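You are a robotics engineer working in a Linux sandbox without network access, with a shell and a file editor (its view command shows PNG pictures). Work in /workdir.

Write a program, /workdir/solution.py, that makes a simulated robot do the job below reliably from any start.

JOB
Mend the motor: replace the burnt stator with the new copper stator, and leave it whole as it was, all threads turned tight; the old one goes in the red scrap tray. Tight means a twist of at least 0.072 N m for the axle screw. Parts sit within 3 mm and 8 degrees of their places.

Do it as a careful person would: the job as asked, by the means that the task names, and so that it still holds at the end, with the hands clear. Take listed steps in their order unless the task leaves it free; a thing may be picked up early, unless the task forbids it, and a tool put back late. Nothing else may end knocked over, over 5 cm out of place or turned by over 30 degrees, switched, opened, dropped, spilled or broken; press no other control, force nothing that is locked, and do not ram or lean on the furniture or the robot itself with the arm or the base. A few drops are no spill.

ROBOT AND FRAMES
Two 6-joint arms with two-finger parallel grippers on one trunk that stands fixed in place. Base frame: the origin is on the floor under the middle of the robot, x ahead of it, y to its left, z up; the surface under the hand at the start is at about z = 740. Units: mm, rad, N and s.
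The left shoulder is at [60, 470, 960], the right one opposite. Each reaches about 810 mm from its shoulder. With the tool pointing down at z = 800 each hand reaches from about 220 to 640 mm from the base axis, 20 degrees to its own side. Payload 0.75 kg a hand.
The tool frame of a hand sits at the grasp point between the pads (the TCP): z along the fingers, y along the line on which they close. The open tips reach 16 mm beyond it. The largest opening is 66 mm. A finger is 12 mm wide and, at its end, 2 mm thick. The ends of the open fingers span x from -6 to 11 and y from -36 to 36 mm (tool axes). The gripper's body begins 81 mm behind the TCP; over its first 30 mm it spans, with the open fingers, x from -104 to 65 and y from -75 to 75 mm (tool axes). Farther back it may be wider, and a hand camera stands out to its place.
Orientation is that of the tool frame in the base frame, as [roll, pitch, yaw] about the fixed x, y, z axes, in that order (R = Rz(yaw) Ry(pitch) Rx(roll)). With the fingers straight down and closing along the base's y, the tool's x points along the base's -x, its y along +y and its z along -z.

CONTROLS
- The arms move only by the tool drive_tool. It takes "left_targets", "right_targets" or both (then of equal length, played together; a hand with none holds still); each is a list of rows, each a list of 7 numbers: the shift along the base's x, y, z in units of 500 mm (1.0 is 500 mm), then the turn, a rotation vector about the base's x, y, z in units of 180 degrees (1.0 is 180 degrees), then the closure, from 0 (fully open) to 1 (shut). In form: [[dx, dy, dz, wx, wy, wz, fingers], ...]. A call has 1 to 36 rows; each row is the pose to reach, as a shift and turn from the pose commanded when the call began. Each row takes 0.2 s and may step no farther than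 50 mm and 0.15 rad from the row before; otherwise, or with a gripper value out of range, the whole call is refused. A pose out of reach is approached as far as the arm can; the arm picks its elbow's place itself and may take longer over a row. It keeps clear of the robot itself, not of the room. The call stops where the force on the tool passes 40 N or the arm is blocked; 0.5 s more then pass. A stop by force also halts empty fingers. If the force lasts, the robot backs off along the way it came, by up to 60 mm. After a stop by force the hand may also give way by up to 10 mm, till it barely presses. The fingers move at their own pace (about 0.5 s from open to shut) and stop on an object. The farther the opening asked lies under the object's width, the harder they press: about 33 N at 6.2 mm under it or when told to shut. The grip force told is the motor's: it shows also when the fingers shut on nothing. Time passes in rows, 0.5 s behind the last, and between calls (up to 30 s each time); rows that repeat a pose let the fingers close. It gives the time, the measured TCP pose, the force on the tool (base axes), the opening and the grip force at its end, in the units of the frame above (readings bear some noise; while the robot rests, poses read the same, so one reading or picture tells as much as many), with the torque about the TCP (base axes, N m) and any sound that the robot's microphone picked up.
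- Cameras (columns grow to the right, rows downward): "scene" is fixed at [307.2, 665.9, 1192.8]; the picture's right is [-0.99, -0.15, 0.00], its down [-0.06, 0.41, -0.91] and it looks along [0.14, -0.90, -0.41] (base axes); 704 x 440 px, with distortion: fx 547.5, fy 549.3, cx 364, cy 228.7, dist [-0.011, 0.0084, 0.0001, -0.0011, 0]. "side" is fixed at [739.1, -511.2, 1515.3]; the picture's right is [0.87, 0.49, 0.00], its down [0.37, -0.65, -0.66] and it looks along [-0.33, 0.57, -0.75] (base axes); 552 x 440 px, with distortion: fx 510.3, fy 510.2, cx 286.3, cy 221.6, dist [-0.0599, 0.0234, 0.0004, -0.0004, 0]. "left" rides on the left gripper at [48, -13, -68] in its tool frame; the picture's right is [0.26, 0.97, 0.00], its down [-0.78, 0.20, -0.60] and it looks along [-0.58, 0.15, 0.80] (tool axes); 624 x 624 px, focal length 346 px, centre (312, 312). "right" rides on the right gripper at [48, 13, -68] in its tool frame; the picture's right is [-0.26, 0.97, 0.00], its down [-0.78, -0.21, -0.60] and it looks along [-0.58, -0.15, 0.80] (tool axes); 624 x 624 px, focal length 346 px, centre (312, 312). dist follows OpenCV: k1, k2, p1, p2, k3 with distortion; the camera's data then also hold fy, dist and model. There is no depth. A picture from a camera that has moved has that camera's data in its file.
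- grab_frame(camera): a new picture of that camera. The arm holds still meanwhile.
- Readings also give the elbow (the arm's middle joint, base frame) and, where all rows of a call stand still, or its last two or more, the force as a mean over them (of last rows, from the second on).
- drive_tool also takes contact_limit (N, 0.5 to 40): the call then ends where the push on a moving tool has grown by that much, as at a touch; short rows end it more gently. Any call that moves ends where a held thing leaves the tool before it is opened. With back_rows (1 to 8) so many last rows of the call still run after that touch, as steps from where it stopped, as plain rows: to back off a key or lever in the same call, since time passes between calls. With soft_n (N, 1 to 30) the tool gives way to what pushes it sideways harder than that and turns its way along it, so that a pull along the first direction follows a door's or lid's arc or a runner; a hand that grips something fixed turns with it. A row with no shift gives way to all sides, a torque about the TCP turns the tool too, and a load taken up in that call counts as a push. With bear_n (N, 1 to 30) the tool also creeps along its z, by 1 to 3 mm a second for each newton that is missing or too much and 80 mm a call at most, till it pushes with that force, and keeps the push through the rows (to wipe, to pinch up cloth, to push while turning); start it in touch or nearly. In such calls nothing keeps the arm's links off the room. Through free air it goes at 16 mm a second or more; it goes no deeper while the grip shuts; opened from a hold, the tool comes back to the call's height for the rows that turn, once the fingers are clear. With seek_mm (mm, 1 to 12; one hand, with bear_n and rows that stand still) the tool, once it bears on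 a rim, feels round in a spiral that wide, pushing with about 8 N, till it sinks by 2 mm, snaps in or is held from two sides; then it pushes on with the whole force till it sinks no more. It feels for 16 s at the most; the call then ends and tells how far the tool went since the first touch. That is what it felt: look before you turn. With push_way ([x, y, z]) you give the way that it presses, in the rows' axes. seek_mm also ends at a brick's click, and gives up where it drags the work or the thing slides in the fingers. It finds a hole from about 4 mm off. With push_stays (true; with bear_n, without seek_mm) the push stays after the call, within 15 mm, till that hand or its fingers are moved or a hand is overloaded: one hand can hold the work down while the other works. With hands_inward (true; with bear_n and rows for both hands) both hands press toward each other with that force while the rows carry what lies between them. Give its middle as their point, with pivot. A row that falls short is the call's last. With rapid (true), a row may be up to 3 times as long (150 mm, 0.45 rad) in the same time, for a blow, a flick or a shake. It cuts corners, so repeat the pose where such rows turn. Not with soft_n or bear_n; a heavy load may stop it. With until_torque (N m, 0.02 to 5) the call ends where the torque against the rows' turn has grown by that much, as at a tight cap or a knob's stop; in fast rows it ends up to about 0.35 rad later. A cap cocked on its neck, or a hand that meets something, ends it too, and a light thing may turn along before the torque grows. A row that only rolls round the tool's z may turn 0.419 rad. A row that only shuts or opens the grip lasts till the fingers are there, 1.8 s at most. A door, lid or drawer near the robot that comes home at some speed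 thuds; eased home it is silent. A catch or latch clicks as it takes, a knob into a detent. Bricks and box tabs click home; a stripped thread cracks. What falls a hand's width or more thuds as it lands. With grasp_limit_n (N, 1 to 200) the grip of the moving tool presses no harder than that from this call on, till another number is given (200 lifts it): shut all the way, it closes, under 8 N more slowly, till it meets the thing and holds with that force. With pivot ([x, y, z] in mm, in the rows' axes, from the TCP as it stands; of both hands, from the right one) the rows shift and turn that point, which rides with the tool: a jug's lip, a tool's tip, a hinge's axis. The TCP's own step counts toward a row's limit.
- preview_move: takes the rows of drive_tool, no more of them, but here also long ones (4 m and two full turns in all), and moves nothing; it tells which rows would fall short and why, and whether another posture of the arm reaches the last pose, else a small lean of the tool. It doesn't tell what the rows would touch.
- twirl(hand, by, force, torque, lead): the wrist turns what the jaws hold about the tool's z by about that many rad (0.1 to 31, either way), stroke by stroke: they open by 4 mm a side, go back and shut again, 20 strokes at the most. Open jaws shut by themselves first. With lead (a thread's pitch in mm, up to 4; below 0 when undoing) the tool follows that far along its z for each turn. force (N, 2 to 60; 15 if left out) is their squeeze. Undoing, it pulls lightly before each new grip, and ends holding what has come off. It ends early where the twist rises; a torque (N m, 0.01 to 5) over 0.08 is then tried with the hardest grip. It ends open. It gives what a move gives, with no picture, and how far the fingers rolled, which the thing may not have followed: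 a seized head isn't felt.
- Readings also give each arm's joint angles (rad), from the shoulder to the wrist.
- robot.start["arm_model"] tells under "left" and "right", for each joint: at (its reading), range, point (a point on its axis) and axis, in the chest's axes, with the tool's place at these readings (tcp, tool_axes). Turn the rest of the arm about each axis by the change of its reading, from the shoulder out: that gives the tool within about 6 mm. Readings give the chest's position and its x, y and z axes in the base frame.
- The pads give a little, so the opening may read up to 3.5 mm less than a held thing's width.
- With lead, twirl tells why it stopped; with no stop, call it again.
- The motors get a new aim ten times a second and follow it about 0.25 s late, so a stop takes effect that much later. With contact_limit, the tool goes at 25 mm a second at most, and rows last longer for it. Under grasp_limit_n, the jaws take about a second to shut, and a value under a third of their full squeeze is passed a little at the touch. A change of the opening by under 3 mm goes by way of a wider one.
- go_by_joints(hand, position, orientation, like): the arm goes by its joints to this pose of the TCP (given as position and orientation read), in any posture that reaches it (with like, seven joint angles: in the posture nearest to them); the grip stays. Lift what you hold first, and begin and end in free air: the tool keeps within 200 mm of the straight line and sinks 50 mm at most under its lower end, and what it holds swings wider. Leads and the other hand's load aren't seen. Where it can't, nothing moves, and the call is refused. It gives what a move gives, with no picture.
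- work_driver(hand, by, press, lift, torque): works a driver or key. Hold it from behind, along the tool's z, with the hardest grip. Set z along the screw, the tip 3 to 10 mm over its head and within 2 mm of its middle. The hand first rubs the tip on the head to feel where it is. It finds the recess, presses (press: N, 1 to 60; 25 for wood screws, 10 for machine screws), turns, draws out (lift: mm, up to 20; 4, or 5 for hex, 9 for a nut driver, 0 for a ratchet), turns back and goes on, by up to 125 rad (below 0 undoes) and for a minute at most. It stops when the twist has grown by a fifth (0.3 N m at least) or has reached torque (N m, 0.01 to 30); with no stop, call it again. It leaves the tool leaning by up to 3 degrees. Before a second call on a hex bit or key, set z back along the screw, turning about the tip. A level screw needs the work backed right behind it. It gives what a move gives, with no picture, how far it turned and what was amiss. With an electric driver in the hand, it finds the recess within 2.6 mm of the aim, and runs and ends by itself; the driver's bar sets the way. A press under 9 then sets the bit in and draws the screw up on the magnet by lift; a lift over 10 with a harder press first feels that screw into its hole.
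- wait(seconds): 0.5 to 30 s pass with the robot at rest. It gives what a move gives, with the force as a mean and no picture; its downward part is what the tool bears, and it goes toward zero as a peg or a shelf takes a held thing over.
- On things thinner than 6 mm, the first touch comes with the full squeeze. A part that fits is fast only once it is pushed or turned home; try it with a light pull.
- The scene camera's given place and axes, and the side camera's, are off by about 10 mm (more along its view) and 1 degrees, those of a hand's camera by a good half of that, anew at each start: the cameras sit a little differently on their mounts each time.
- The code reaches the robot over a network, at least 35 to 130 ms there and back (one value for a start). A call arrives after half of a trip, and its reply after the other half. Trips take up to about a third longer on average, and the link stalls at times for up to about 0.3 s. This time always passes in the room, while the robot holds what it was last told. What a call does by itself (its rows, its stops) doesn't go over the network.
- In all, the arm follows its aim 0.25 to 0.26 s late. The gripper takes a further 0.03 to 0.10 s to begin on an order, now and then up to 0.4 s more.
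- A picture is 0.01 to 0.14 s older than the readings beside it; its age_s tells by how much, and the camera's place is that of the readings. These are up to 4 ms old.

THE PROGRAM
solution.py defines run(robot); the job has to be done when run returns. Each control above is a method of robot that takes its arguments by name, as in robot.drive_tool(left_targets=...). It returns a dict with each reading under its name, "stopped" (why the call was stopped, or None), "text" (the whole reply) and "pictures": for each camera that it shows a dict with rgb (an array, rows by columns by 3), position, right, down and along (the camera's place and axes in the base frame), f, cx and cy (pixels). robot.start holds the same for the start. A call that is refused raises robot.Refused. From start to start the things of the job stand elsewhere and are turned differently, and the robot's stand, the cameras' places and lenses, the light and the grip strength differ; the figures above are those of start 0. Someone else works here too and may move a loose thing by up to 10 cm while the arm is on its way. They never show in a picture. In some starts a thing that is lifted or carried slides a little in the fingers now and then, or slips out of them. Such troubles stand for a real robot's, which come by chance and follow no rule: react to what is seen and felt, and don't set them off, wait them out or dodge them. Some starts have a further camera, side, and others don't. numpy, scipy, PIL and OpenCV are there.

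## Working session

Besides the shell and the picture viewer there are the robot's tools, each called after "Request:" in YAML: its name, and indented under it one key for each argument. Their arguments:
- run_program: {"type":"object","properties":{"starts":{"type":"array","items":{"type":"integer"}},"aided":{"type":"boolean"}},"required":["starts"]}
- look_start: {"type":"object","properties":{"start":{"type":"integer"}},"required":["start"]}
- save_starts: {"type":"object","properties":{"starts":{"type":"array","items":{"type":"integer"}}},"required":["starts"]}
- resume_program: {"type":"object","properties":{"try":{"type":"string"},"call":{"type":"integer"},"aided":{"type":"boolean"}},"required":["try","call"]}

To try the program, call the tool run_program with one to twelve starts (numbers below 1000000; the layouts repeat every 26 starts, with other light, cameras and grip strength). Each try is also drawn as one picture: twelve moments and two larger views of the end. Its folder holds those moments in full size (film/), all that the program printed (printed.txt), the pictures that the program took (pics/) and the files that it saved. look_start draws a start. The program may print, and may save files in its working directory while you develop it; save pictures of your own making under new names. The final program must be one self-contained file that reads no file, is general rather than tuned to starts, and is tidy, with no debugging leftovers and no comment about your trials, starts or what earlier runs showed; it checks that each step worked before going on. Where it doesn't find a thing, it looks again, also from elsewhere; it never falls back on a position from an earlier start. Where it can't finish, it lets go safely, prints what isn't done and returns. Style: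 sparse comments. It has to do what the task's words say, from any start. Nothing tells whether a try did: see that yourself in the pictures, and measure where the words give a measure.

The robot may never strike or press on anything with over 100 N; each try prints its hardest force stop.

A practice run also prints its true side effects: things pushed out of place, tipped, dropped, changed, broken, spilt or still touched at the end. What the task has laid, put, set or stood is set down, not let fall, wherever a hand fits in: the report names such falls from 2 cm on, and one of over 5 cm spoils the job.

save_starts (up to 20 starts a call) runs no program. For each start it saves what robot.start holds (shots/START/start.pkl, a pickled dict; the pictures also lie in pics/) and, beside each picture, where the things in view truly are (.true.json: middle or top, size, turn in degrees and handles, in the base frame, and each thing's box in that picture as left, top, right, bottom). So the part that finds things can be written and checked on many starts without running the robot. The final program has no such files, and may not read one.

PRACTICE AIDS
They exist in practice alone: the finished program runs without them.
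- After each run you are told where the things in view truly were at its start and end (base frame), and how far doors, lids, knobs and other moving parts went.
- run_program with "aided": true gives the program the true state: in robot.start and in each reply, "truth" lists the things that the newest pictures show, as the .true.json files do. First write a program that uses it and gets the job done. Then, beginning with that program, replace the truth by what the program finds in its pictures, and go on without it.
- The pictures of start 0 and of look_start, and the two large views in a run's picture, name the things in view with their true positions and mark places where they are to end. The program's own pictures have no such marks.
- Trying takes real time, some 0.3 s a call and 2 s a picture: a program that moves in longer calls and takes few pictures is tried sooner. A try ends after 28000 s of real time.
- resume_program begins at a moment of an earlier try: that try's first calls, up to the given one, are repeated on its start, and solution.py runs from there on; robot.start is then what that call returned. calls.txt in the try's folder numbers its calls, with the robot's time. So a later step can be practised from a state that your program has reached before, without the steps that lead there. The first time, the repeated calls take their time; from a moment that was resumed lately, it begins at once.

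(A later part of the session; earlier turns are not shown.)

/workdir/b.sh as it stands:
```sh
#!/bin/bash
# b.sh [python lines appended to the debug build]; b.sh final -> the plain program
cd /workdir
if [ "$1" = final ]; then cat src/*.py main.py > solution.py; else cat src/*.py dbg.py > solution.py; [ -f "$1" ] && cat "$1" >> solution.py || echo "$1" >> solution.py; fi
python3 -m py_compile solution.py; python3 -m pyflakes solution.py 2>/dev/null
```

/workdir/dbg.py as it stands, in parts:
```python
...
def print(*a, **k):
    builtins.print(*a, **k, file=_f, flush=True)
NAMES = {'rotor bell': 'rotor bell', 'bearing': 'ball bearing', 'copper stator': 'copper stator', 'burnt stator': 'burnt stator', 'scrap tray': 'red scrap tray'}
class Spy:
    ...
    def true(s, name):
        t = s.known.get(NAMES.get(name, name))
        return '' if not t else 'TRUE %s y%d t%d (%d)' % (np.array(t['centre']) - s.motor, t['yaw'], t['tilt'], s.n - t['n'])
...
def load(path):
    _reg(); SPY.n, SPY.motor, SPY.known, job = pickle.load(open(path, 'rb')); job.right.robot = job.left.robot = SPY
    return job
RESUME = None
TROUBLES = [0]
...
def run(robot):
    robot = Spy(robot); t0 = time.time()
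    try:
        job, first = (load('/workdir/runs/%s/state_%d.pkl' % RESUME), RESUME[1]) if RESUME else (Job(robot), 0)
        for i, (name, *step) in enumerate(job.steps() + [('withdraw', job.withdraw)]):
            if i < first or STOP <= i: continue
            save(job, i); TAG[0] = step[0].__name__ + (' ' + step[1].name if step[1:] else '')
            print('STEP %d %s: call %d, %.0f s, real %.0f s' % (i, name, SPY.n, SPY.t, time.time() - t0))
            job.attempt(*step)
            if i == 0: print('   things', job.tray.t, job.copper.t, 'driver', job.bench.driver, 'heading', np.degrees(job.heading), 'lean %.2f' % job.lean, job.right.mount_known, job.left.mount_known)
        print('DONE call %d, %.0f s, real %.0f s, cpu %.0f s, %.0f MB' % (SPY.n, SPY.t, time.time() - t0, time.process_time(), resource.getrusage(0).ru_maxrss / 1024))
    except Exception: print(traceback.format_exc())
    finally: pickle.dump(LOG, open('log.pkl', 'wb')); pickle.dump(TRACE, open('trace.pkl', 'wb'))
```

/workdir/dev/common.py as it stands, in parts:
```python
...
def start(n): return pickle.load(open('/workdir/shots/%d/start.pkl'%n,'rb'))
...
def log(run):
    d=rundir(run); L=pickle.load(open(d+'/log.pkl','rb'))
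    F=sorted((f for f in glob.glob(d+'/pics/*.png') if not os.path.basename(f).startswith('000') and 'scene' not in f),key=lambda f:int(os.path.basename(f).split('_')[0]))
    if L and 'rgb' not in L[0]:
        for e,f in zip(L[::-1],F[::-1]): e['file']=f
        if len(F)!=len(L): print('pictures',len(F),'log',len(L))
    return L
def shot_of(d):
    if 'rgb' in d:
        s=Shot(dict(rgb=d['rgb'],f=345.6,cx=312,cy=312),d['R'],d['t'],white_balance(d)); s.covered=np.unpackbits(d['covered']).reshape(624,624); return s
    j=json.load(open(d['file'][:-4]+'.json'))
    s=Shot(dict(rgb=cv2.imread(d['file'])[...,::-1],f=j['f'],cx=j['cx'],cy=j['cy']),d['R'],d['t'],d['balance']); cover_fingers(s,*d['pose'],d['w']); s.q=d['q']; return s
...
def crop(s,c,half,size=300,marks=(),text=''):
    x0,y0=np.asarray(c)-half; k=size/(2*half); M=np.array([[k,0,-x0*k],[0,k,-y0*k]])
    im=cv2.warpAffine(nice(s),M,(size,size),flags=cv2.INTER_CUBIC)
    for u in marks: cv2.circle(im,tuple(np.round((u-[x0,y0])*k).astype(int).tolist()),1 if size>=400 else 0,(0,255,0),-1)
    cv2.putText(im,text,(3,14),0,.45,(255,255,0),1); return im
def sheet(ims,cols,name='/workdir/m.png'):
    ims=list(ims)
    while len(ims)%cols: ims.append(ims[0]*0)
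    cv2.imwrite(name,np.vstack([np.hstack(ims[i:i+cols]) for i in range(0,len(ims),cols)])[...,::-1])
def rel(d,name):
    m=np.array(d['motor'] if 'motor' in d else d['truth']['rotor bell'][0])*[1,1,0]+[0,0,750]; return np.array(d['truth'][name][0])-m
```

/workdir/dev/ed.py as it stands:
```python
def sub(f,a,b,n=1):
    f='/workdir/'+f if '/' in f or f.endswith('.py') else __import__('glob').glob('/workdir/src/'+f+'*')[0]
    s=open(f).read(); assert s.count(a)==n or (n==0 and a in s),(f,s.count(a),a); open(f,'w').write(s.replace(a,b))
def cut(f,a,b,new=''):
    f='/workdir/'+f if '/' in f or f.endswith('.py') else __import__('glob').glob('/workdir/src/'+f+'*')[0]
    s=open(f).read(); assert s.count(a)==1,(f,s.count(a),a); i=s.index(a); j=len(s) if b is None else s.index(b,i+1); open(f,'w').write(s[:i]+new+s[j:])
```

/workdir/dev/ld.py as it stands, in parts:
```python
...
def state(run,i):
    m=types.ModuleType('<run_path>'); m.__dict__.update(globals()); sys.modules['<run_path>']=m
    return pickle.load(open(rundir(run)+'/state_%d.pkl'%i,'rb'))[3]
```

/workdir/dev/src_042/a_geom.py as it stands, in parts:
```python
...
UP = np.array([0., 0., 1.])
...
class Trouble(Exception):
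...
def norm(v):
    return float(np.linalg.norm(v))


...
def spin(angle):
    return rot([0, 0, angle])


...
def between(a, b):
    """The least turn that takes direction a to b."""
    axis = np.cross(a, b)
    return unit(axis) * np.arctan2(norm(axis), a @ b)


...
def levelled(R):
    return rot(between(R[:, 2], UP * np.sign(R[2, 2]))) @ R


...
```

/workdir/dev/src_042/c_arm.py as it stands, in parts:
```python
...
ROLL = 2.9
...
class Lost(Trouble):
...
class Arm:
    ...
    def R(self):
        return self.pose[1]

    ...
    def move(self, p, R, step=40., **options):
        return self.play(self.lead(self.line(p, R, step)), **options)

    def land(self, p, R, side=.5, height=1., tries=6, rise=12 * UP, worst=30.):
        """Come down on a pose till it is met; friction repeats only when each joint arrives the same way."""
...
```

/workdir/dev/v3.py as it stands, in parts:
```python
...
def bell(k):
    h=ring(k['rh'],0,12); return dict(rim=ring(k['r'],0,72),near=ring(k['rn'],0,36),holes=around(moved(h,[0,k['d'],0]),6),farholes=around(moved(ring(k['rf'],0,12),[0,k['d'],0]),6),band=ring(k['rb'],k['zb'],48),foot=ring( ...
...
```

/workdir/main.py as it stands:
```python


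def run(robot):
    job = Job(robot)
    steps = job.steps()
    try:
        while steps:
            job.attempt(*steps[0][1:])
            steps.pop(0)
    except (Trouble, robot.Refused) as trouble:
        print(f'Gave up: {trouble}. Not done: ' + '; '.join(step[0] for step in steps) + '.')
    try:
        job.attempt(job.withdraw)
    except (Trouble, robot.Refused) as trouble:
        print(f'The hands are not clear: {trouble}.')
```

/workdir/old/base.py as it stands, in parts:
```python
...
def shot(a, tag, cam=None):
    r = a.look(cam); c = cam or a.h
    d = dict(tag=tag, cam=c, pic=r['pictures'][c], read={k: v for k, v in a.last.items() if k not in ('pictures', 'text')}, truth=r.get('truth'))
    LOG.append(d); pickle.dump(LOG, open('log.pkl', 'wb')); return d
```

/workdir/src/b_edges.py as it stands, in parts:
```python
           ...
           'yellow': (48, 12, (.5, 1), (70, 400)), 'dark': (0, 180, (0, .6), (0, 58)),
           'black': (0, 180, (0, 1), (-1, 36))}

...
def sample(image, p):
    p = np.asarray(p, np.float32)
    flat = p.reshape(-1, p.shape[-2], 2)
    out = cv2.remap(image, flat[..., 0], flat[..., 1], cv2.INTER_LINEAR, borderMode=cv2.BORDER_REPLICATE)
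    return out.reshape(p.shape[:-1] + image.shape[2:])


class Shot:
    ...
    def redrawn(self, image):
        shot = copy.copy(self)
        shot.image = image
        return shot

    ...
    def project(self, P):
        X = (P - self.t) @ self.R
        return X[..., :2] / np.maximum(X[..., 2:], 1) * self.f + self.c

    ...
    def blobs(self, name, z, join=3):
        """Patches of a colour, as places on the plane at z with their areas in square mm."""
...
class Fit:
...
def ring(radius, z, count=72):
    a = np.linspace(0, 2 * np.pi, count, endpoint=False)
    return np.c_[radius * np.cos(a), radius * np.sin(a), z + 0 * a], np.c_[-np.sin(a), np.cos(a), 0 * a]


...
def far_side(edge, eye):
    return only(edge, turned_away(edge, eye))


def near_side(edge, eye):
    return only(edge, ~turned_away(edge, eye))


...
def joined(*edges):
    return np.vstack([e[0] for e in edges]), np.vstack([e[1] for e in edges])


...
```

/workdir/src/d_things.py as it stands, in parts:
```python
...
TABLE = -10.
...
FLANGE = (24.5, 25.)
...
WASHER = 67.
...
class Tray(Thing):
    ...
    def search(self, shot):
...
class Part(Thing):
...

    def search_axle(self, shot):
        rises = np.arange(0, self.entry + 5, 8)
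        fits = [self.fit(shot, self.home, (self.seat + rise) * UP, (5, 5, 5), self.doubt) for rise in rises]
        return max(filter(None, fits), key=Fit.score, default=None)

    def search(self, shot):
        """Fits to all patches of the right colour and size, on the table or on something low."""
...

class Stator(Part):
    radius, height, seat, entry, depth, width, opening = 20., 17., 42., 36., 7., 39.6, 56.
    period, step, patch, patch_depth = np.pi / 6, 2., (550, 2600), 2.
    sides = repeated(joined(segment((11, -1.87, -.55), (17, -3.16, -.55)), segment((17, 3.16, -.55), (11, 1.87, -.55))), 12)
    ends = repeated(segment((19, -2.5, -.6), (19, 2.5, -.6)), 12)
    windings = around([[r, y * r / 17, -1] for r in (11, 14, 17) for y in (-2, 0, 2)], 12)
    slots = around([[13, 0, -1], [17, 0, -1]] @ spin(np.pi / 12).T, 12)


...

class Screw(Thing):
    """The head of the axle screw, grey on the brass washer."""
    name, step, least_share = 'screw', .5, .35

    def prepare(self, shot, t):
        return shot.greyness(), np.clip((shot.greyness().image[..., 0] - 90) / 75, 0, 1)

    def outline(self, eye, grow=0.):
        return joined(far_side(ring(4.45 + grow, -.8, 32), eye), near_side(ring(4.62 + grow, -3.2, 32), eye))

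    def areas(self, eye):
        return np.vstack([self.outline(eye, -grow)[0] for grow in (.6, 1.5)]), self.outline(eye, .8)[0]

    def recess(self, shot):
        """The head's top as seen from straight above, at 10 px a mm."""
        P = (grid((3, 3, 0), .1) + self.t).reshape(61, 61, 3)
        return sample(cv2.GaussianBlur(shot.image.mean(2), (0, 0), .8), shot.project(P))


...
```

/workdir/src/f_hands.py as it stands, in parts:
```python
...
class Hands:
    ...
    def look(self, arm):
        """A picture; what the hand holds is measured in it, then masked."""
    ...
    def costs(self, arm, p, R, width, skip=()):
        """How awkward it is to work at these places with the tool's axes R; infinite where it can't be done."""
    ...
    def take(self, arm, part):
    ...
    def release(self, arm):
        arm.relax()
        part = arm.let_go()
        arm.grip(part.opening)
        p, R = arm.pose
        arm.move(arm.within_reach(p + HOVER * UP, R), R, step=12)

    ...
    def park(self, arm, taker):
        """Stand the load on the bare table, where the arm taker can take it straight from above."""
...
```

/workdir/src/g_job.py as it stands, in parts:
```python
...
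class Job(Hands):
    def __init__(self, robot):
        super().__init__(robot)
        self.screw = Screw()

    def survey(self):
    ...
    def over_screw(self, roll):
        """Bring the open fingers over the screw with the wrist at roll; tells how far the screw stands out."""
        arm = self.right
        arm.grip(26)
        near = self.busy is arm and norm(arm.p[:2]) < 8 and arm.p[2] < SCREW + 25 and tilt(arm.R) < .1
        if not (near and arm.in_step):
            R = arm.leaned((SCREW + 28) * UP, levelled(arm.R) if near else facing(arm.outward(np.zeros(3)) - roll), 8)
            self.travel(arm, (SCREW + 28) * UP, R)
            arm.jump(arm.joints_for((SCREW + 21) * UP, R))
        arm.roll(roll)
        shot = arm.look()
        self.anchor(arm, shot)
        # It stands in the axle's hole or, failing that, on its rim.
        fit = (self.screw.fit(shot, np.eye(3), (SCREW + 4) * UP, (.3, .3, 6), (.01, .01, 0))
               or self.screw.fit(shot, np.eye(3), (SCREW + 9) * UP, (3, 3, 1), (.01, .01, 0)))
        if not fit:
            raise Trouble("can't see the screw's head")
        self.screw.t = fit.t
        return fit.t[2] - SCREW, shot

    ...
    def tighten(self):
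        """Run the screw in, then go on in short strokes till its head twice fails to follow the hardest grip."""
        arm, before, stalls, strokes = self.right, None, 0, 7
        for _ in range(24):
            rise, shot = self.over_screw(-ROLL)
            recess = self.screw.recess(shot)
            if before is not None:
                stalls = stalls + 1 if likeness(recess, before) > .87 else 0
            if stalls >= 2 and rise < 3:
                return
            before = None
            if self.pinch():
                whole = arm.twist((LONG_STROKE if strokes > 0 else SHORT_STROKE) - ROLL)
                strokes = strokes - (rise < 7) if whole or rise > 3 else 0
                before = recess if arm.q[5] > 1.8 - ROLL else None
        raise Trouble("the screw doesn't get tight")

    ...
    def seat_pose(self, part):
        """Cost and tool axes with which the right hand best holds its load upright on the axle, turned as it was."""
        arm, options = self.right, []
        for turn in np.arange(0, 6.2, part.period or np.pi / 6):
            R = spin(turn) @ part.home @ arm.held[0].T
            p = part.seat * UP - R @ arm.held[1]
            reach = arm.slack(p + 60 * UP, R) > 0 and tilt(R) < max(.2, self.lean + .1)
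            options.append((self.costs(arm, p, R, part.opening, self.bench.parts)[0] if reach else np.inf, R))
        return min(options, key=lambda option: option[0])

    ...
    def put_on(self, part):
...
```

View /workdir/m.png

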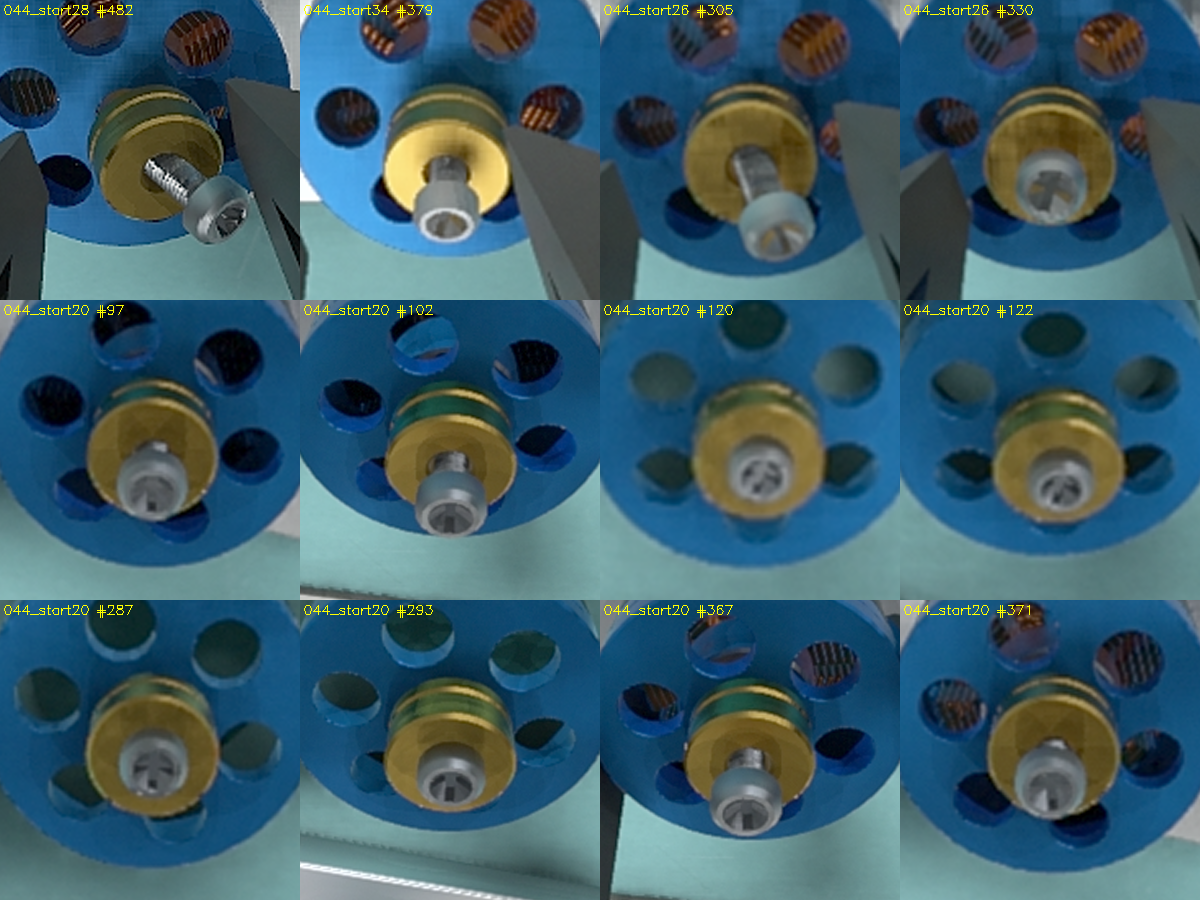

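```bash
cd /workdir && cat > /tmp/e3.py <<'E'
exec(open('/workdir/dev/ed.py').read())
cut('d','    def search_axle(self, shot):\n        rises','class Stator(Part)','''    def search(self, shot, top=None):
        """Fits to all patches of the right colour and size, with the top at this height or as on the table."""
        top = top or TABLE + 5 + self.height
        for t, area, _ in shot.blobs(self.colour, top - self.patch_depth, 4):
            if self.patch[0] < area < self.patch[1]:
                fit = self.fit(shot, levelled(self.R), np.r_[t[:2], top], (self.radius / 2, self.radius / 2, 7), self.doubt)
                if fit:
                    yield fit

    def search_axle(self, shot):
        fits = [fit for top in self.seat + np.arange(0, self.entry + 5, 10) for fit in self.search(shot, top)]
        return max((fit for fit in fits if norm(fit.t[:2]) < FLANGE[0]), key=Fit.score, default=None)


''')
sub('d','''class Screw(Thing):''','''class Washer(Part):
    """The brass washer with the loose screw in it; handled only if it hasn't stayed in its place on the bell."""
    name, colour = 'washer', 'yellow'
    radius, height, seat, entry, depth, width, opening = 8.5, 9., WASHER, 10., 1.5, 16.5, 32.
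    step, patch, patch_depth = 1., (120, 480), 2.

    def outline(self, eye):
        return joined(ring(8.4, -.2, 48), near_side(ring(8.5, -8.7, 48), eye))

    def areas(self, eye):
        return near_side(ring(6.8, 0, 36), eye)[0], far_side(ring(10.5, 0, 36), eye)[0]


class Screw(Thing):''')
E
python3 /tmp/e3.py; cat > dev/b3.py <<'E'
exec(open('/workdir/dev/common.py').read())
ims=[]
W=Washer()
def pick(run,tag,idx,where=None):
    L=[d for d in log(run) if tag in d['tag']]
    for i in idx:
        d=L[i]; s=shot_of(d); P=rel(d,'brass cup washer')+4.5*UP; c=s.project(P); k=s.f[0]/norm(s.t-P)
        fs=list(W.search(s,P[2]+2)); fs=[f for f in fs if norm(f.t-P)<30]; m=()
        for f in fs[:1]:
            m=s.project(W.outline((s.t-f.t)@f.R)[0]@f.R.T+f.t)
        print(run,d['n'],P,'tilt',d['truth']['brass cup washer'][2],[('m%.2f s%.2f'%(f.match,f.share),f.t-P,np.degrees(between(UP,f.R[:,2]))[:2].round(0)) for f in fs], [int(a) for t,a,_ in s.blobs('yellow',P[2],4)])
        im=crop(s,c,int(18*k),400,m,'%s #%d'%(run,d['n'])); ims.append(cv2.resize(im,(300,300),interpolation=cv2.INTER_AREA))
pick('044_start28','tighten',[0,2]); pick('044_start34','tighten',[0,2]); pick('044_start26','tighten',[0,3])
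pick('044_start20','take_off rotor',[0,2,-2,-1])
pick('044_start30','put_on rotor',[0,2,-2,-1])
pick('044_start33','take_off rotor',[0,2])
sheet(ims,4)
E
python3 dev/b3.py
```

```text
044_start28 482 [-1.  -4.  68.5] tilt 16 [] []
044_start28 500 [-1.  -4.  68.5] tilt 16 [] []
044_start34 379 [-2.   0.  68.5] tilt 14 [('m0.36 s0.79', array([3.47, 0.44, 6.85]), array([1., 9.]))] [210]
044_start34 399 [-9.  -2.  68.5] tilt 13 [('m0.97 s0.70', array([-1.27, -0.44, -0.05]), array([ 2., -3.]))] [178]
044_start26 305 [ 0.   0.  66.5] tilt 0 [('m0.78 s0.60', array([2.02, 1.04, 2.45]), array([ 18., -11.]))] [179]
044_start26 330 [ 0.   0.  66.5] tilt 0 [] [147]
044_start20 97 [ 0.   0.  66.5] tilt 0 [] []
044_start20 102 [ 0.   0.  66.5] tilt 0 [('m0.95 s0.60', array([-0.73, -0.23,  1.15]), array([ 3., -4.]))] [215]
044_start20 120 [-112.    -1.    30.5] tilt 0 [('m0.95 s0.79', array([-3.9 , -0.86,  5.85]), array([ 4., -5.]))] [221]
044_start20 122 [-112.    -1.    30.5] tilt 0 [('m0.98 s0.73', array([-3.73, -0.79,  5.61]), array([-1., -6.]))] [244]
044_start30 330 [-43.  122.   30.5] tilt 0 [('m0.71 s0.75', array([-1.35, -1.05,  4.35]), array([4., 0.]))] [228]
044_start30 336 [-44.  124.   30.5] tilt 0 [] [225]
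044_start30 356 [ 0.  -1.  67.5] tilt 0 [] [193]
044_start30 360 [ 0.  -1.  67.5] tilt 0 [('m0.97 s0.75', array([-2.1 , -0.17,  4.34]), array([ 0., -6.]))] [470, 217]
044_start33 92 [ 0.   0.  66.5] tilt 0 [('m0.62 s0.85', array([-3.51, -0.5 ,  6.68]), array([ 0., -8.]))] [522, 212]
044_start33 97 [ 0.   0.  66.5] tilt 0 [('m0.78 s0.58', array([-0.37,  0.  ,  1.55]), array([-1., -3.]))] [218]
```

View /workdir/m.png

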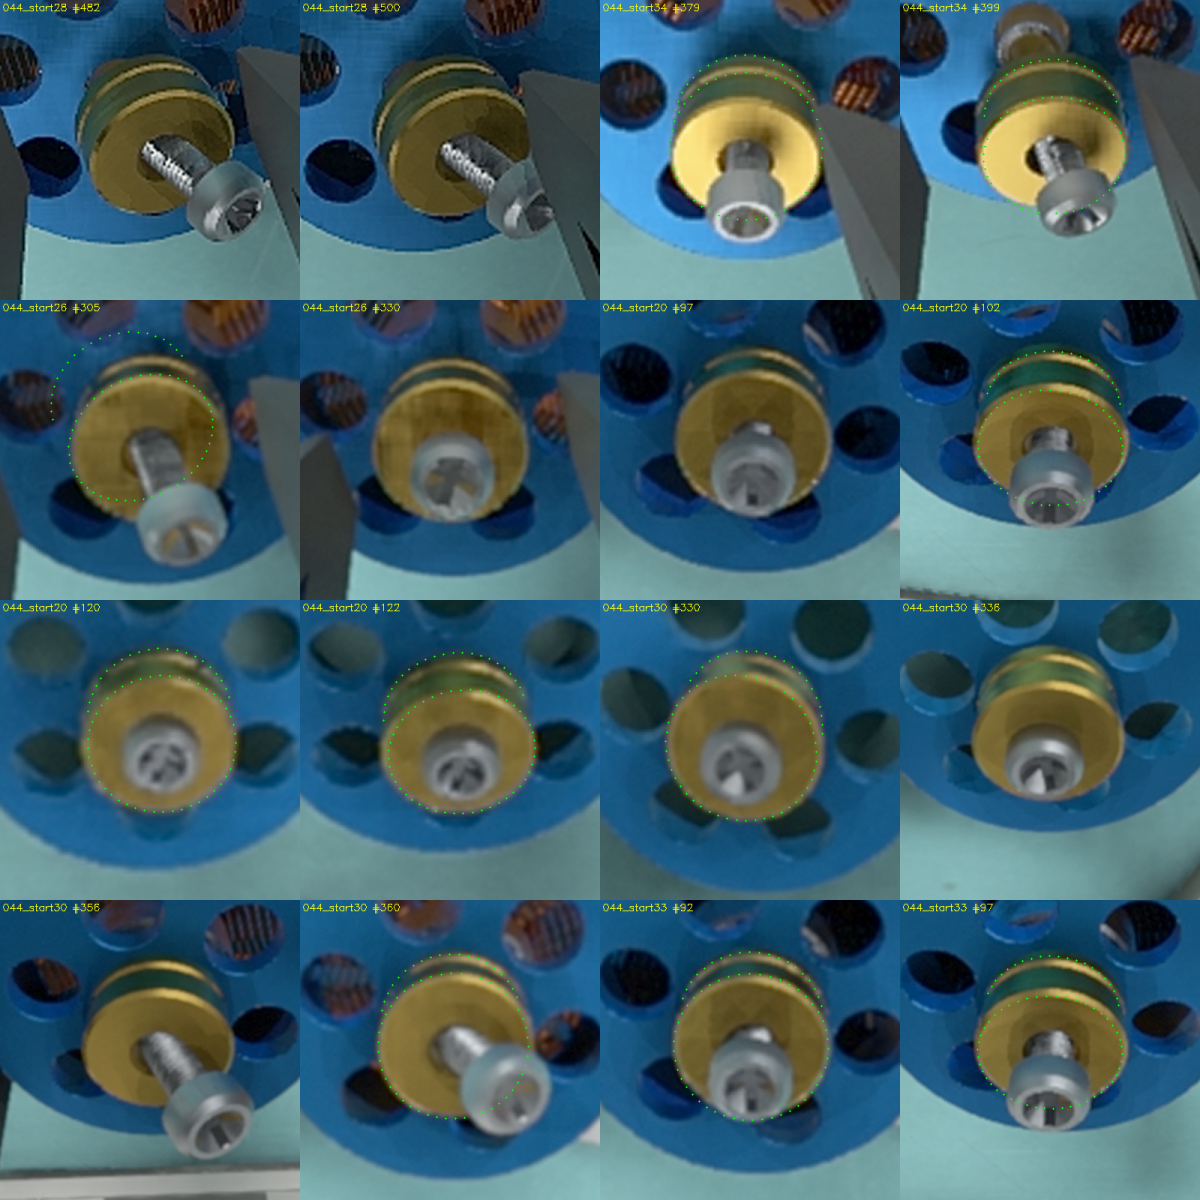

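```bash
cd /workdir && cat > /tmp/e4.py <<'E'
exec(open('/workdir/dev/ed.py').read())
cut('d','class Washer(Part):','class Screw(Thing)','''class Washer(Part):
    """The brass washer with the loose screw in it; handled only if it hasn't stayed in its place on the bell."""
    name, colour = 'washer', 'brass'
    radius, height, seat, entry, depth, width, opening = 8.5, 9., WASHER, 10., 1.5, 16.5, 34.
    step, patch, patch_depth = 1., (120, 400), 1.
    least_match, least_share, doubt, vague = .6, .4, (.02, .02, 0), True

    def prepare(self, shot, t):
        brass = (shot.image[..., 0] - shot.image[..., 2]) / (shot.image.sum(2) + 30)
        return shot.redrawn(np.dstack([400 * np.clip(brass, 0, .25)] * 2)), np.clip(brass / .15, 0, 1)

    def outline(self, eye):
        return ring(8.7, -.5, 48)

    def areas(self, eye):
        return ring(7, 0, 36)[0], far_side(ring(10.5, 0, 36), eye)[0]


''')
sub('b',"'black': (0, 180, (0, 1), (-1, 36))}","'brass': (44, 14, (.36, 1), (55, 400)), 'black': (0, 180, (0, 1), (-1, 36))}")
E
python3 /tmp/e4.py; sed -i 's/fs=list(W.search(s,P\[2\]+2));/fs=[W.fit(s,np.eye(3),np.r_[t[:2],P[2]],(5,5,.5),W.doubt) for t,a,_ in s.blobs("brass",P[2],4) if 120<a<400]; fs=[f for f in fs if f];/; s/blobs(.yellow./blobs("brass"/' dev/b3.py; python3 dev/b3.py
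```

```text
044_start28 482 [-1.  -4.  68.5] tilt 16 [('m0.70 s0.42', array([-0.25,  0.06,  0.12]), array([-0.,  1.]))] [162]
044_start28 500 [-1.  -4.  68.5] tilt 16 [('m0.84 s0.53', array([-0.2 , -1.  ,  0.11]), array([0., 0.]))] [143]
044_start34 379 [-2.   0.  68.5] tilt 14 [('m0.82 s0.68', array([-1.71,  0.68, -0.09]), array([-0., -0.]))] [241]
044_start34 399 [-9.  -2.  68.5] tilt 13 [('m0.80 s0.54', array([-0.4 , -0.17, -0.17]), array([-0., -1.]))] [191, 21]
044_start26 305 [ 0.   0.  66.5] tilt 0 [('m0.81 s0.60', array([ 0.23, -0.11,  0.15]), array([0., 0.]))] [240]
044_start26 330 [ 0.   0.  66.5] tilt 0 [('m0.76 s0.69', array([-0.03, -0.09,  0.04]), array([0., 0.]))] [261]
044_start20 97 [ 0.   0.  66.5] tilt 0 [('m0.74 s0.67', array([-0.98,  0.04,  0.41]), array([ 0., -1.]))] [247]
044_start20 102 [ 0.   0.  66.5] tilt 0 [('m0.76 s0.69', array([-1.35, -0.28,  1.01]), array([ 0., -1.]))] [225]
044_start20 120 [-112.    -1.    30.5] tilt 0 [('m0.99 s0.85', array([-1.1 ,  0.55,  0.17]), array([ 1., -1.]))] [246]
044_start20 122 [-112.    -1.    30.5] tilt 0 [('m0.91 s0.81', array([-0.46,  0.83,  0.39]), array([ 1., -1.]))] [269]
044_start30 330 [-43.  122.   30.5] tilt 0 [('m0.99 s0.77', array([-0.05, -0.59,  0.54]), array([-0., -1.]))] [252]
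044_start30 336 [-44.  124.   30.5] tilt 0 [('m0.80 s0.83', array([-0.79, -0.52,  0.39]), array([-0., -2.]))] [233]
044_start30 356 [ 0.  -1.  67.5] tilt 0 [('m0.84 s0.73', array([-0.41,  0.82,  0.76]), array([-0., -2.]))] [231]
044_start30 360 [ 0.  -1.  67.5] tilt 0 [] [548, 248]
044_start33 92 [ 0.   0.  66.5] tilt 0 [('m0.74 s0.62', array([-0.5 , -0.01,  0.34]), array([ 0., -0.]))] [615, 250]
044_start33 97 [ 0.   0.  66.5] tilt 0 [('m0.75 s0.65', array([-0.66,  0.01,  0.98]), array([-0., -1.]))] [226, 28]
```

View /workdir/m.png

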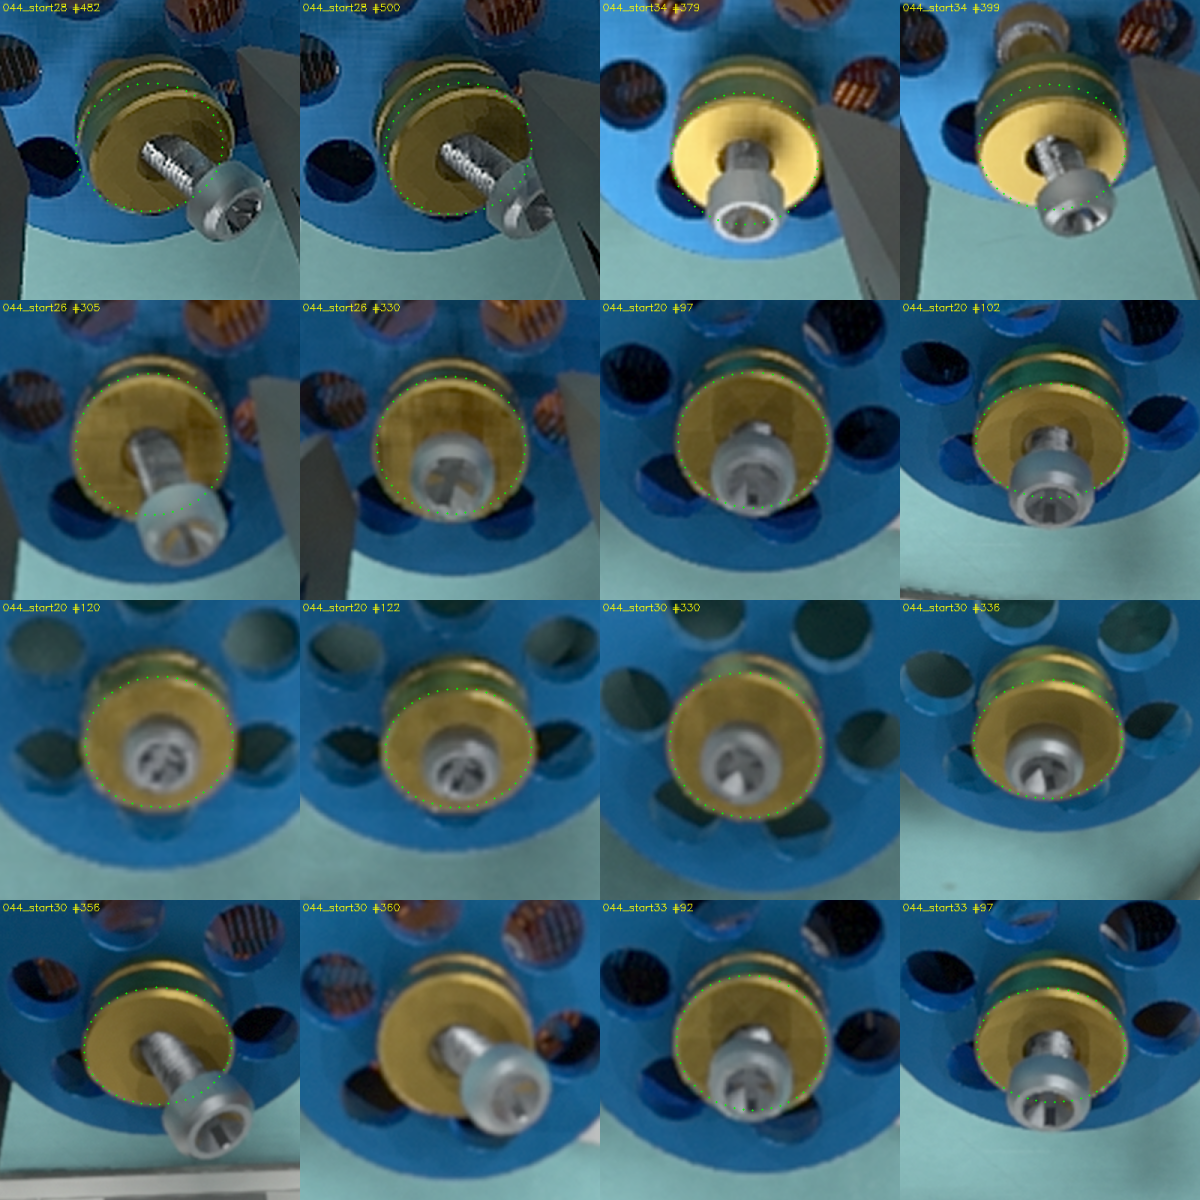

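```bash
cd /workdir && cat > /tmp/e5.py <<'E'
exec(open('/workdir/dev/ed.py').read())
sub('d',"    least_match, least_share, doubt, vague = .6, .4, (.02, .02, 0), True\n","    least_match, least_share = .45, .45\n")
sub('d',"return ring(8.7, -.5, 48)","return ring(8.9, -.5, 48)")
sub('d',"return ring(7, 0, 36)[0], far_side(ring(10.5, 0, 36), eye)[0]","return ring(7.2, 0, 36)[0], ring(10.5, 0, 36)[0]")
E
python3 /tmp/e5.py; sed -i 's/(5,5,.5),W.doubt/(5,5,7),W.doubt/' dev/b3.py; python3 dev/b3.py
```

```text
044_start28 482 [-1.  -4.  68.5] tilt 16 [('m0.80 s0.83', array([-1.48, -2.06, -2.02]), array([14.,  0.]))] [162]
044_start28 500 [-1.  -4.  68.5] tilt 16 [('m0.80 s0.82', array([-1.27, -1.94, -2.04]), array([16.,  1.]))] [143]
044_start34 379 [-2.   0.  68.5] tilt 14 [('m0.72 s0.74', array([-1.31,  0.58,  0.51]), array([-1., -7.]))] [241]
044_start34 399 [-9.  -2.  68.5] tilt 13 [('m0.73 s0.79', array([-1.48, -0.31, -1.33]), array([  3., -10.]))] [191, 21]
044_start26 305 [ 0.   0.  66.5] tilt 0 [('m0.65 s0.73', array([-0.41, -0.15, -0.85]), array([5., 3.]))] [240]
044_start26 330 [ 0.   0.  66.5] tilt 0 [('m0.61 s0.85', array([-0.98, -0.09, -1.24]), array([2., 9.]))] [261]
044_start20 97 [ 0.   0.  66.5] tilt 0 [('m0.66 s0.69', array([-0.34,  0.27, -0.69]), array([ -5., -14.]))] [247]
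044_start20 102 [ 0.   0.  66.5] tilt 0 [('m0.77 s0.69', array([-0.53, -0.08,  0.09]), array([ 0., -1.]))] [225]
044_start20 120 [-112.    -1.    30.5] tilt 0 [('m0.87 s0.85', array([ 0.32,  1.53, -2.96]), array([ 1., -2.]))] [246]
044_start20 122 [-112.    -1.    30.5] tilt 0 [('m0.69 s0.77', array([-3.38, -0.72,  4.02]), array([-4.,  4.]))] [269]
044_start30 330 [-43.  122.   30.5] tilt 0 [('m0.90 s0.88', array([ 0.45, -0.5 , -0.77]), array([-3., -1.]))] [252]
044_start30 336 [-44.  124.   30.5] tilt 0 [('m0.73 s0.90', array([ 0.16, -0.18, -0.94]), array([-0., -3.]))] [233]
044_start30 356 [ 0.  -1.  67.5] tilt 0 [('m0.85 s0.75', array([ 0.42,  1.07, -0.34]), array([-1., -3.]))] [231]
044_start30 360 [ 0.  -1.  67.5] tilt 0 [('m0.51 s0.71', array([-0.14,  0.63, -0.83]), array([-8., -4.]))] [548, 248]
044_start33 92 [ 0.   0.  66.5] tilt 0 [('m0.61 s0.77', array([ 0.14,  0.22, -1.1 ]), array([-3., -6.]))] [615, 250]
044_start33 97 [ 0.   0.  66.5] tilt 0 [('m0.76 s0.73', array([ 0.36,  0.22, -0.3 ]), array([-1., -3.]))] [226, 28]
```

```bash
cd /workdir && cat > /tmp/e6.py <<'E'
exec(open('/workdir/dev/ed.py').read())
sub('d',"return ring(8.9, -.5, 48)","return ring(8.83, -.5, 48)")
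sub('g',"        self.screw = Screw()\n","        self.washer, self.screw = Washer(), Screw()\n")
sub('g','''            raise Trouble("can't see the screw's head")''','''            raise Lost(self.washer, "doesn't hold the screw over the axle")''')
sub('g','''        arm, before, stalls, strokes = self.right, None, 0, 7
''','''        self.put_on(self.washer)
        arm, before, stalls, strokes = self.right, None, 0, 7
''')
sub('g','''            options.append((self.costs(arm, p, R, part.opening, self.bench.parts)[0] if reach else np.inf, R))''','''            cost = self.costs(arm, p, R, part.opening, self.bench.parts)[0] if reach else np.inf
            options.append((cost + (part is self.bell and turn > 0), R))''')
sub('dbg.py',"    return job\n","    job.__dict__.setdefault('washer', Washer())\n    return job\n")
sub('dbg.py',"NAMES = {","NAMES = {'washer': 'brass cup washer', ")
sub('dbg.py',"        job, first = (load(","""        global RESUME
        if isinstance(RESUME, list):
            RESUME = min(RESUME, key=lambda r: (lambda j: norm(np.array(j.right.state['right_position']) - robot.start['right_position']) + norm(np.array(j.right.state['left_position']) - robot.start['left_position']))(load('/workdir/runs/%s/state_%d.pkl' % r))); print('resumed', RESUME)
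        job, first = (load(""")
E
python3 /tmp/e6.py; ./b.sh "RESUME=[('044_start33',9),('044_start28',9),('044_start34',9)]; MAX_CALLS=750"
```

```text
(no output)
```

Request:
resume_program:
  try: "044_start33"
  call: 338
  aided: true

```text
start 33: the program ran to its end; ended at 576 s after 75 calls; force stops 1, the hardest at 48 N; side effects: none; picture: runs/046_start33/film.png
truly, at the start (base frame, mm): copper stator middle [399.0, -210.0, 749.0], turned 122.0 degrees; ball bearing middle [465.0, -150.0, 798.0], turned -90.0 degrees; rotor bell middle [465.0, -150.0, 792.0], turned -90.0 degrees; brass cup washer middle [465.0, -150.0, 812.0], turned -90.0 degrees; axle screw middle [465.0, -150.0, 811.0], turned -90.0 degrees; burnt stator middle [465.0, -150.0, 784.0], turned -90.0 degrees; scrap top [364.0, 79.0, 744.0], turned -71.0 degrees; red scrap tray middle [364.0, 79.0, 756.0], turned -71.0 degrees; yellow screwdriver middle [532.0, -371.0, 824.0], turned -72.0 degrees; stator holder middle [480.0, 65.0, 749.0], turned -90.0 degrees; screwdriver holder middle [526.0, -352.0, 768.0], turned -72.0 degrees; motor leaflet middle [724.0, -210.0, 873.0], turned -80.0 degrees
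truly, at the end (base frame, mm): copper stator middle [307.0, -192.0, 748.0], turned -170.0 degrees; ball bearing middle [423.0, -23.0, 745.0], turned -92.0 degrees; rotor bell middle [415.0, -104.0, 762.0], turned -90.0 degrees; brass cup washer middle [326.0, -86.0, 749.0], turned -111.0 degrees; axle screw middle [331.0, -88.0, 747.0], turned -150.0 degrees; burnt stator middle [423.0, -175.0, 758.0], turned -16.0 degrees; scrap top [364.0, 79.0, 744.0], turned -71.0 degrees; red scrap tray middle [364.0, 79.0, 756.0], turned -71.0 degrees; stator holder middle [480.0, 65.0, 749.0], turned -90.0 degrees; yellow screwdriver middle [532.0, -371.0, 824.0], turned -72.0 degrees; screwdriver holder middle [526.0, -352.0, 768.0], turned -72.0 degrees
```

Request:
resume_program:
  try: "044_start28"
  call: 475
  aided: true

```text
start 28: the program ran to its end; ended at 875 s after 151 calls; force stops 1, the hardest at 40 N; side effects: none; picture: runs/047_start28/film.png
truly, at the start (base frame, mm): copper stator middle [527.0, -3.0, 754.0], turned 79.0 degrees; ball bearing middle [465.0, -50.0, 798.0], turned -90.0 degrees; rotor bell middle [465.0, -50.0, 792.0], turned -90.0 degrees; brass cup washer middle [465.0, -50.0, 812.0], turned -90.0 degrees; axle screw middle [465.0, -50.0, 811.0], turned -90.0 degrees; burnt stator middle [465.0, -50.0, 784.0], turned -90.0 degrees; scrap top [350.0, 138.0, 744.0], turned -114.0 degrees; red scrap tray middle [350.0, 138.0, 756.0], turned -114.0 degrees; stator holder middle [480.0, 165.0, 749.0], turned -90.0 degrees; yellow screwdriver middle [415.0, -273.0, 824.0], turned -61.0 degrees; screwdriver holder middle [405.0, -256.0, 768.0], turned -61.0 degrees
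truly, at the end (base frame, mm): copper stator middle [466.0, -118.0, 756.0], turned -100.0 degrees; ball bearing middle [495.0, -200.0, 745.0], turned -133.0 degrees; rotor bell middle [468.0, -45.0, 799.0], turned -88.0 degrees; brass cup washer middle [525.0, -66.0, 749.0], turned -88.0 degrees; axle screw middle [611.0, 86.0, 743.0], turned 156.0 degrees; burnt stator middle [465.0, -50.0, 784.0], turned -97.0 degrees; scrap top [351.0, 137.0, 744.0], turned -115.0 degrees; yellow screwdriver middle [415.0, -273.0, 824.0], turned -61.0 degrees; motor leaflet middle [733.0, -152.0, 873.0], turned -101.0 degrees; screwdriver holder middle [405.0, -256.0, 768.0], turned -61.0 degrees; red scrap tray middle [351.0, 137.0, 756.0], turned -115.0 degrees; stator holder middle [480.0, 165.0, 749.0], turned -90.0 degrees
```

Request:
resume_program:
  try: "044_start34"
  call: 372
  aided: true

```text
start 34: the simulator could not run this start; take another
```

```bash
cd /workdir && cat > dev/x_washer.py <<'E'
import random
RNG = random.Random(int(time.time() * 1e6) % 1000003 + os.getpid())
MAX_TROUBLES, MAX_CALLS = 12, 600
def sabotage(self, kind):
    arm, w = self.right, self.washer
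    w.R, w.t = np.eye(3), w.seat * UP
    self.take(arm, w)
    if kind == 0:
        self.park(arm, arm)
    else:
        a = RNG.uniform(0, 6.28); off = spin(a)[:, 0] * (RNG.uniform(2, 4) if kind == 1 else RNG.uniform(5, 10))
        R = arm.R; p = off + (w.seat + 3) * UP - R @ arm.held[1]
        arm.land(p + 14 * UP, R, 1, 2, 2); arm.move(p, R, step=3); self.release(arm)
    arm.look(); print('SABOTAGE', kind, SPY.true('washer'), SPY.true('axle screw'))
    w.R, w.t = np.eye(3), w.seat * UP
def mend(self):
    self.put_on(self.washer); self.over_screw(-ROLL); print('MENDED', SPY.true('washer'), SPY.true('axle screw'))
_steps = Job.steps
def steps(self):
    s = _steps(self); self.sabotage, self.mend = None, None
    out = s[:3]
    for k in RNG.sample([0, 1, 2], 3):
        out += [('sabotage', lambda k=k: sabotage(self, k)), ('mend', lambda: mend(self))]
    return out + s[-1:]
Job.steps = steps
E
./b.sh dev/x_washer.py
```

```text
(no output)
```

Request:
run_program:
  starts: [35,36,38,41]
  aided: true

```text
start 35: the program ran to its end; ended at 571 s after 379 calls; force stops 0; side effects: none; picture: runs/049_start35/film.png
truly, at the start (base frame, mm): copper stator middle [328.0, -88.0, 749.0], turned -114.0 degrees; ball bearing middle [465.0, -100.0, 798.0], turned -90.0 degrees; rotor bell middle [465.0, -100.0, 792.0], turned -90.0 degrees; brass cup washer middle [465.0, -100.0, 812.0], turned -90.0 degrees; axle screw middle [465.0, -100.0, 811.0], turned -90.0 degrees; burnt stator middle [465.0, -100.0, 784.0], turned -90.0 degrees; scrap top [318.0, 120.0, 744.0], turned -87.0 degrees; yellow screwdriver middle [461.0, -319.0, 824.0], turned -90.0 degrees; red scrap tray middle [318.0, 120.0, 756.0], turned -87.0 degrees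; screwdriver holder middle [461.0, -299.0, 768.0], turned -90.0 degrees; stator holder middle [480.0, 115.0, 749.0], turned -90.0 degrees
truly, at the end (base frame, mm): copper stator middle [328.0, -88.0, 749.0], turned -114.0 degrees; ball bearing middle [465.0, -100.0, 798.0], turned -95.0 degrees; rotor bell middle [465.0, -101.0, 792.0], turned -94.0 degrees; brass cup washer middle [465.0, -100.0, 812.0], turned 166.0 degrees; axle screw middle [465.0, -100.0, 811.0], turned -32.0 degrees; scrap top [318.0, 120.0, 744.0], turned -87.0 degrees; yellow screwdriver middle [461.0, -319.0, 824.0], turned -90.0 degrees; screwdriver holder middle [461.0, -299.0, 768.0], turned -90.0 degrees; red scrap tray middle [318.0, 120.0, 756.0], turned -87.0 degrees; stator holder middle [480.0, 115.0, 749.0], turned -90.0 degrees

start 36: the program ran to its end; ended at 759 s after 511 calls; force stops 0; side effects: none; picture: runs/049_start36/film.png
truly, at the start (base frame, mm): copper stator middle [590.0, -127.0, 749.0], turned 10.0 degrees; ball bearing middle [465.0, -100.0, 798.0], turned -90.0 degrees; rotor bell middle [465.0, -100.0, 792.0], turned -90.0 degrees; brass cup washer middle [465.0, -100.0, 812.0], turned -90.0 degrees; axle screw middle [465.0, -100.0, 811.0], turned -90.0 degrees; burnt stator middle [465.0, -100.0, 784.0], turned -90.0 degrees; scrap top [347.0, 216.0, 744.0], turned -57.0 degrees; red scrap tray middle [347.0, 216.0, 756.0], turned -57.0 degrees; yellow screwdriver middle [370.0, -292.0, 824.0], turned -80.0 degrees; stator holder middle [480.0, 115.0, 749.0], turned -90.0 degrees; screwdriver holder middle [366.0, -273.0, 768.0], turned -80.0 degrees
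truly, at the end (base frame, mm): copper stator middle [590.0, -127.0, 749.0], turned 10.0 degrees; ball bearing middle [465.0, -100.0, 798.0], turned -90.0 degrees; rotor bell middle [465.0, -100.0, 792.0], turned -90.0 degrees; brass cup washer middle [465.0, -100.0, 812.0], turned -63.0 degrees; axle screw middle [465.0, -100.0, 811.0], turned -91.0 degrees; scrap top [347.0, 216.0, 744.0], turned -57.0 degrees; yellow screwdriver middle [370.0, -292.0, 824.0], turned -80.0 degrees; screwdriver holder middle [366.0, -273.0, 768.0], turned -80.0 degrees; red scrap tray middle [347.0, 216.0, 756.0], turned -57.0 degrees; stator holder middle [480.0, 115.0, 749.0], turned -90.0 degrees

start 38: the program ran to its end; ended at 644 s after 432 calls; force stops 0; side effects: none; picture: runs/049_start38/film.png
truly, at the start (base frame, mm): copper stator middle [403.0, -77.0, 754.0], turned 91.0 degrees; ball bearing middle [465.0, -100.0, 798.0], turned -90.0 degrees; rotor bell middle [465.0, -100.0, 792.0], turned -90.0 degrees; brass cup washer middle [465.0, -100.0, 812.0], turned -90.0 degrees; axle screw middle [465.0, -100.0, 811.0], turned -90.0 degrees; burnt stator middle [465.0, -100.0, 784.0], turned -90.0 degrees; scrap top [335.0, 96.0, 744.0], turned -77.0 degrees; red scrap tray middle [335.0, 96.0, 756.0], turned -77.0 degrees; yellow screwdriver middle [558.0, -278.0, 824.0], turned -82.0 degrees; stator holder middle [480.0, 115.0, 749.0], turned -90.0 degrees; screwdriver holder middle [555.0, -259.0, 768.0], turned -82.0 degrees; motor leaflet middle [737.0, -138.0, 873.0], turned -93.0 degrees
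truly, at the end (base frame, mm): copper stator middle [403.0, -77.0, 754.0], turned 91.0 degrees; ball bearing middle [465.0, -100.0, 798.0], turned -89.0 degrees; rotor bell middle [465.0, -99.0, 792.0], turned -88.0 degrees; brass cup washer middle [465.0, -100.0, 812.0], turned -58.0 degrees; axle screw middle [465.0, -100.0, 811.0], turned 92.0 degrees; scrap top [335.0, 96.0, 744.0], turned -77.0 degrees; yellow screwdriver middle [558.0, -278.0, 824.0], turned -82.0 degrees; screwdriver holder middle [555.0, -259.0, 768.0], turned -82.0 degrees; red scrap tray middle [335.0, 96.0, 756.0], turned -77.0 degrees; stator holder middle [480.0, 115.0, 749.0], turned -90.0 degrees

start 41: the program ran to its end; ended at 704 s after 485 calls; force stops 0; side effects: none; picture: runs/049_start41/film.png
truly, at the start (base frame, mm): copper stator middle [355.0, 87.0, 749.0], turned 31.0 degrees; ball bearing middle [465.0, -50.0, 798.0], turned -90.0 degrees; rotor bell middle [465.0, -50.0, 792.0], turned -90.0 degrees; brass cup washer middle [465.0, -50.0, 812.0], turned -90.0 degrees; axle screw middle [465.0, -50.0, 811.0], turned -90.0 degrees; burnt stator middle [465.0, -50.0, 784.0], turned -90.0 degrees; scrap top [324.0, 247.0, 744.0], turned -113.0 degrees; red scrap tray middle [324.0, 247.0, 756.0], turned -113.0 degrees; stator holder middle [480.0, 165.0, 749.0], turned -90.0 degrees; yellow screwdriver middle [546.0, -246.0, 824.0], turned -95.0 degrees; screwdriver holder middle [547.0, -226.0, 768.0], turned -95.0 degrees
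truly, at the end (base frame, mm): copper stator middle [355.0, 87.0, 749.0], turned 31.0 degrees; ball bearing middle [465.0, -50.0, 798.0], turned -90.0 degrees; rotor bell middle [465.0, -49.0, 792.0], turned -90.0 degrees; brass cup washer middle [465.0, -50.0, 812.0], turned 120.0 degrees; axle screw middle [465.0, -50.0, 811.0], turned 4.0 degrees; burnt stator middle [465.0, -50.0, 784.0], turned -90.0 degrees; scrap top [324.0, 247.0, 744.0], turned -113.0 degrees; red scrap tray middle [324.0, 247.0, 756.0], turned -113.0 degrees; yellow screwdriver middle [546.0, -246.0, 824.0], turned -95.0 degrees; screwdriver holder middle [547.0, -226.0, 768.0], turned -95.0 degrees; stator holder middle [480.0, 165.0, 749.0], turned -90.0 degrees
```

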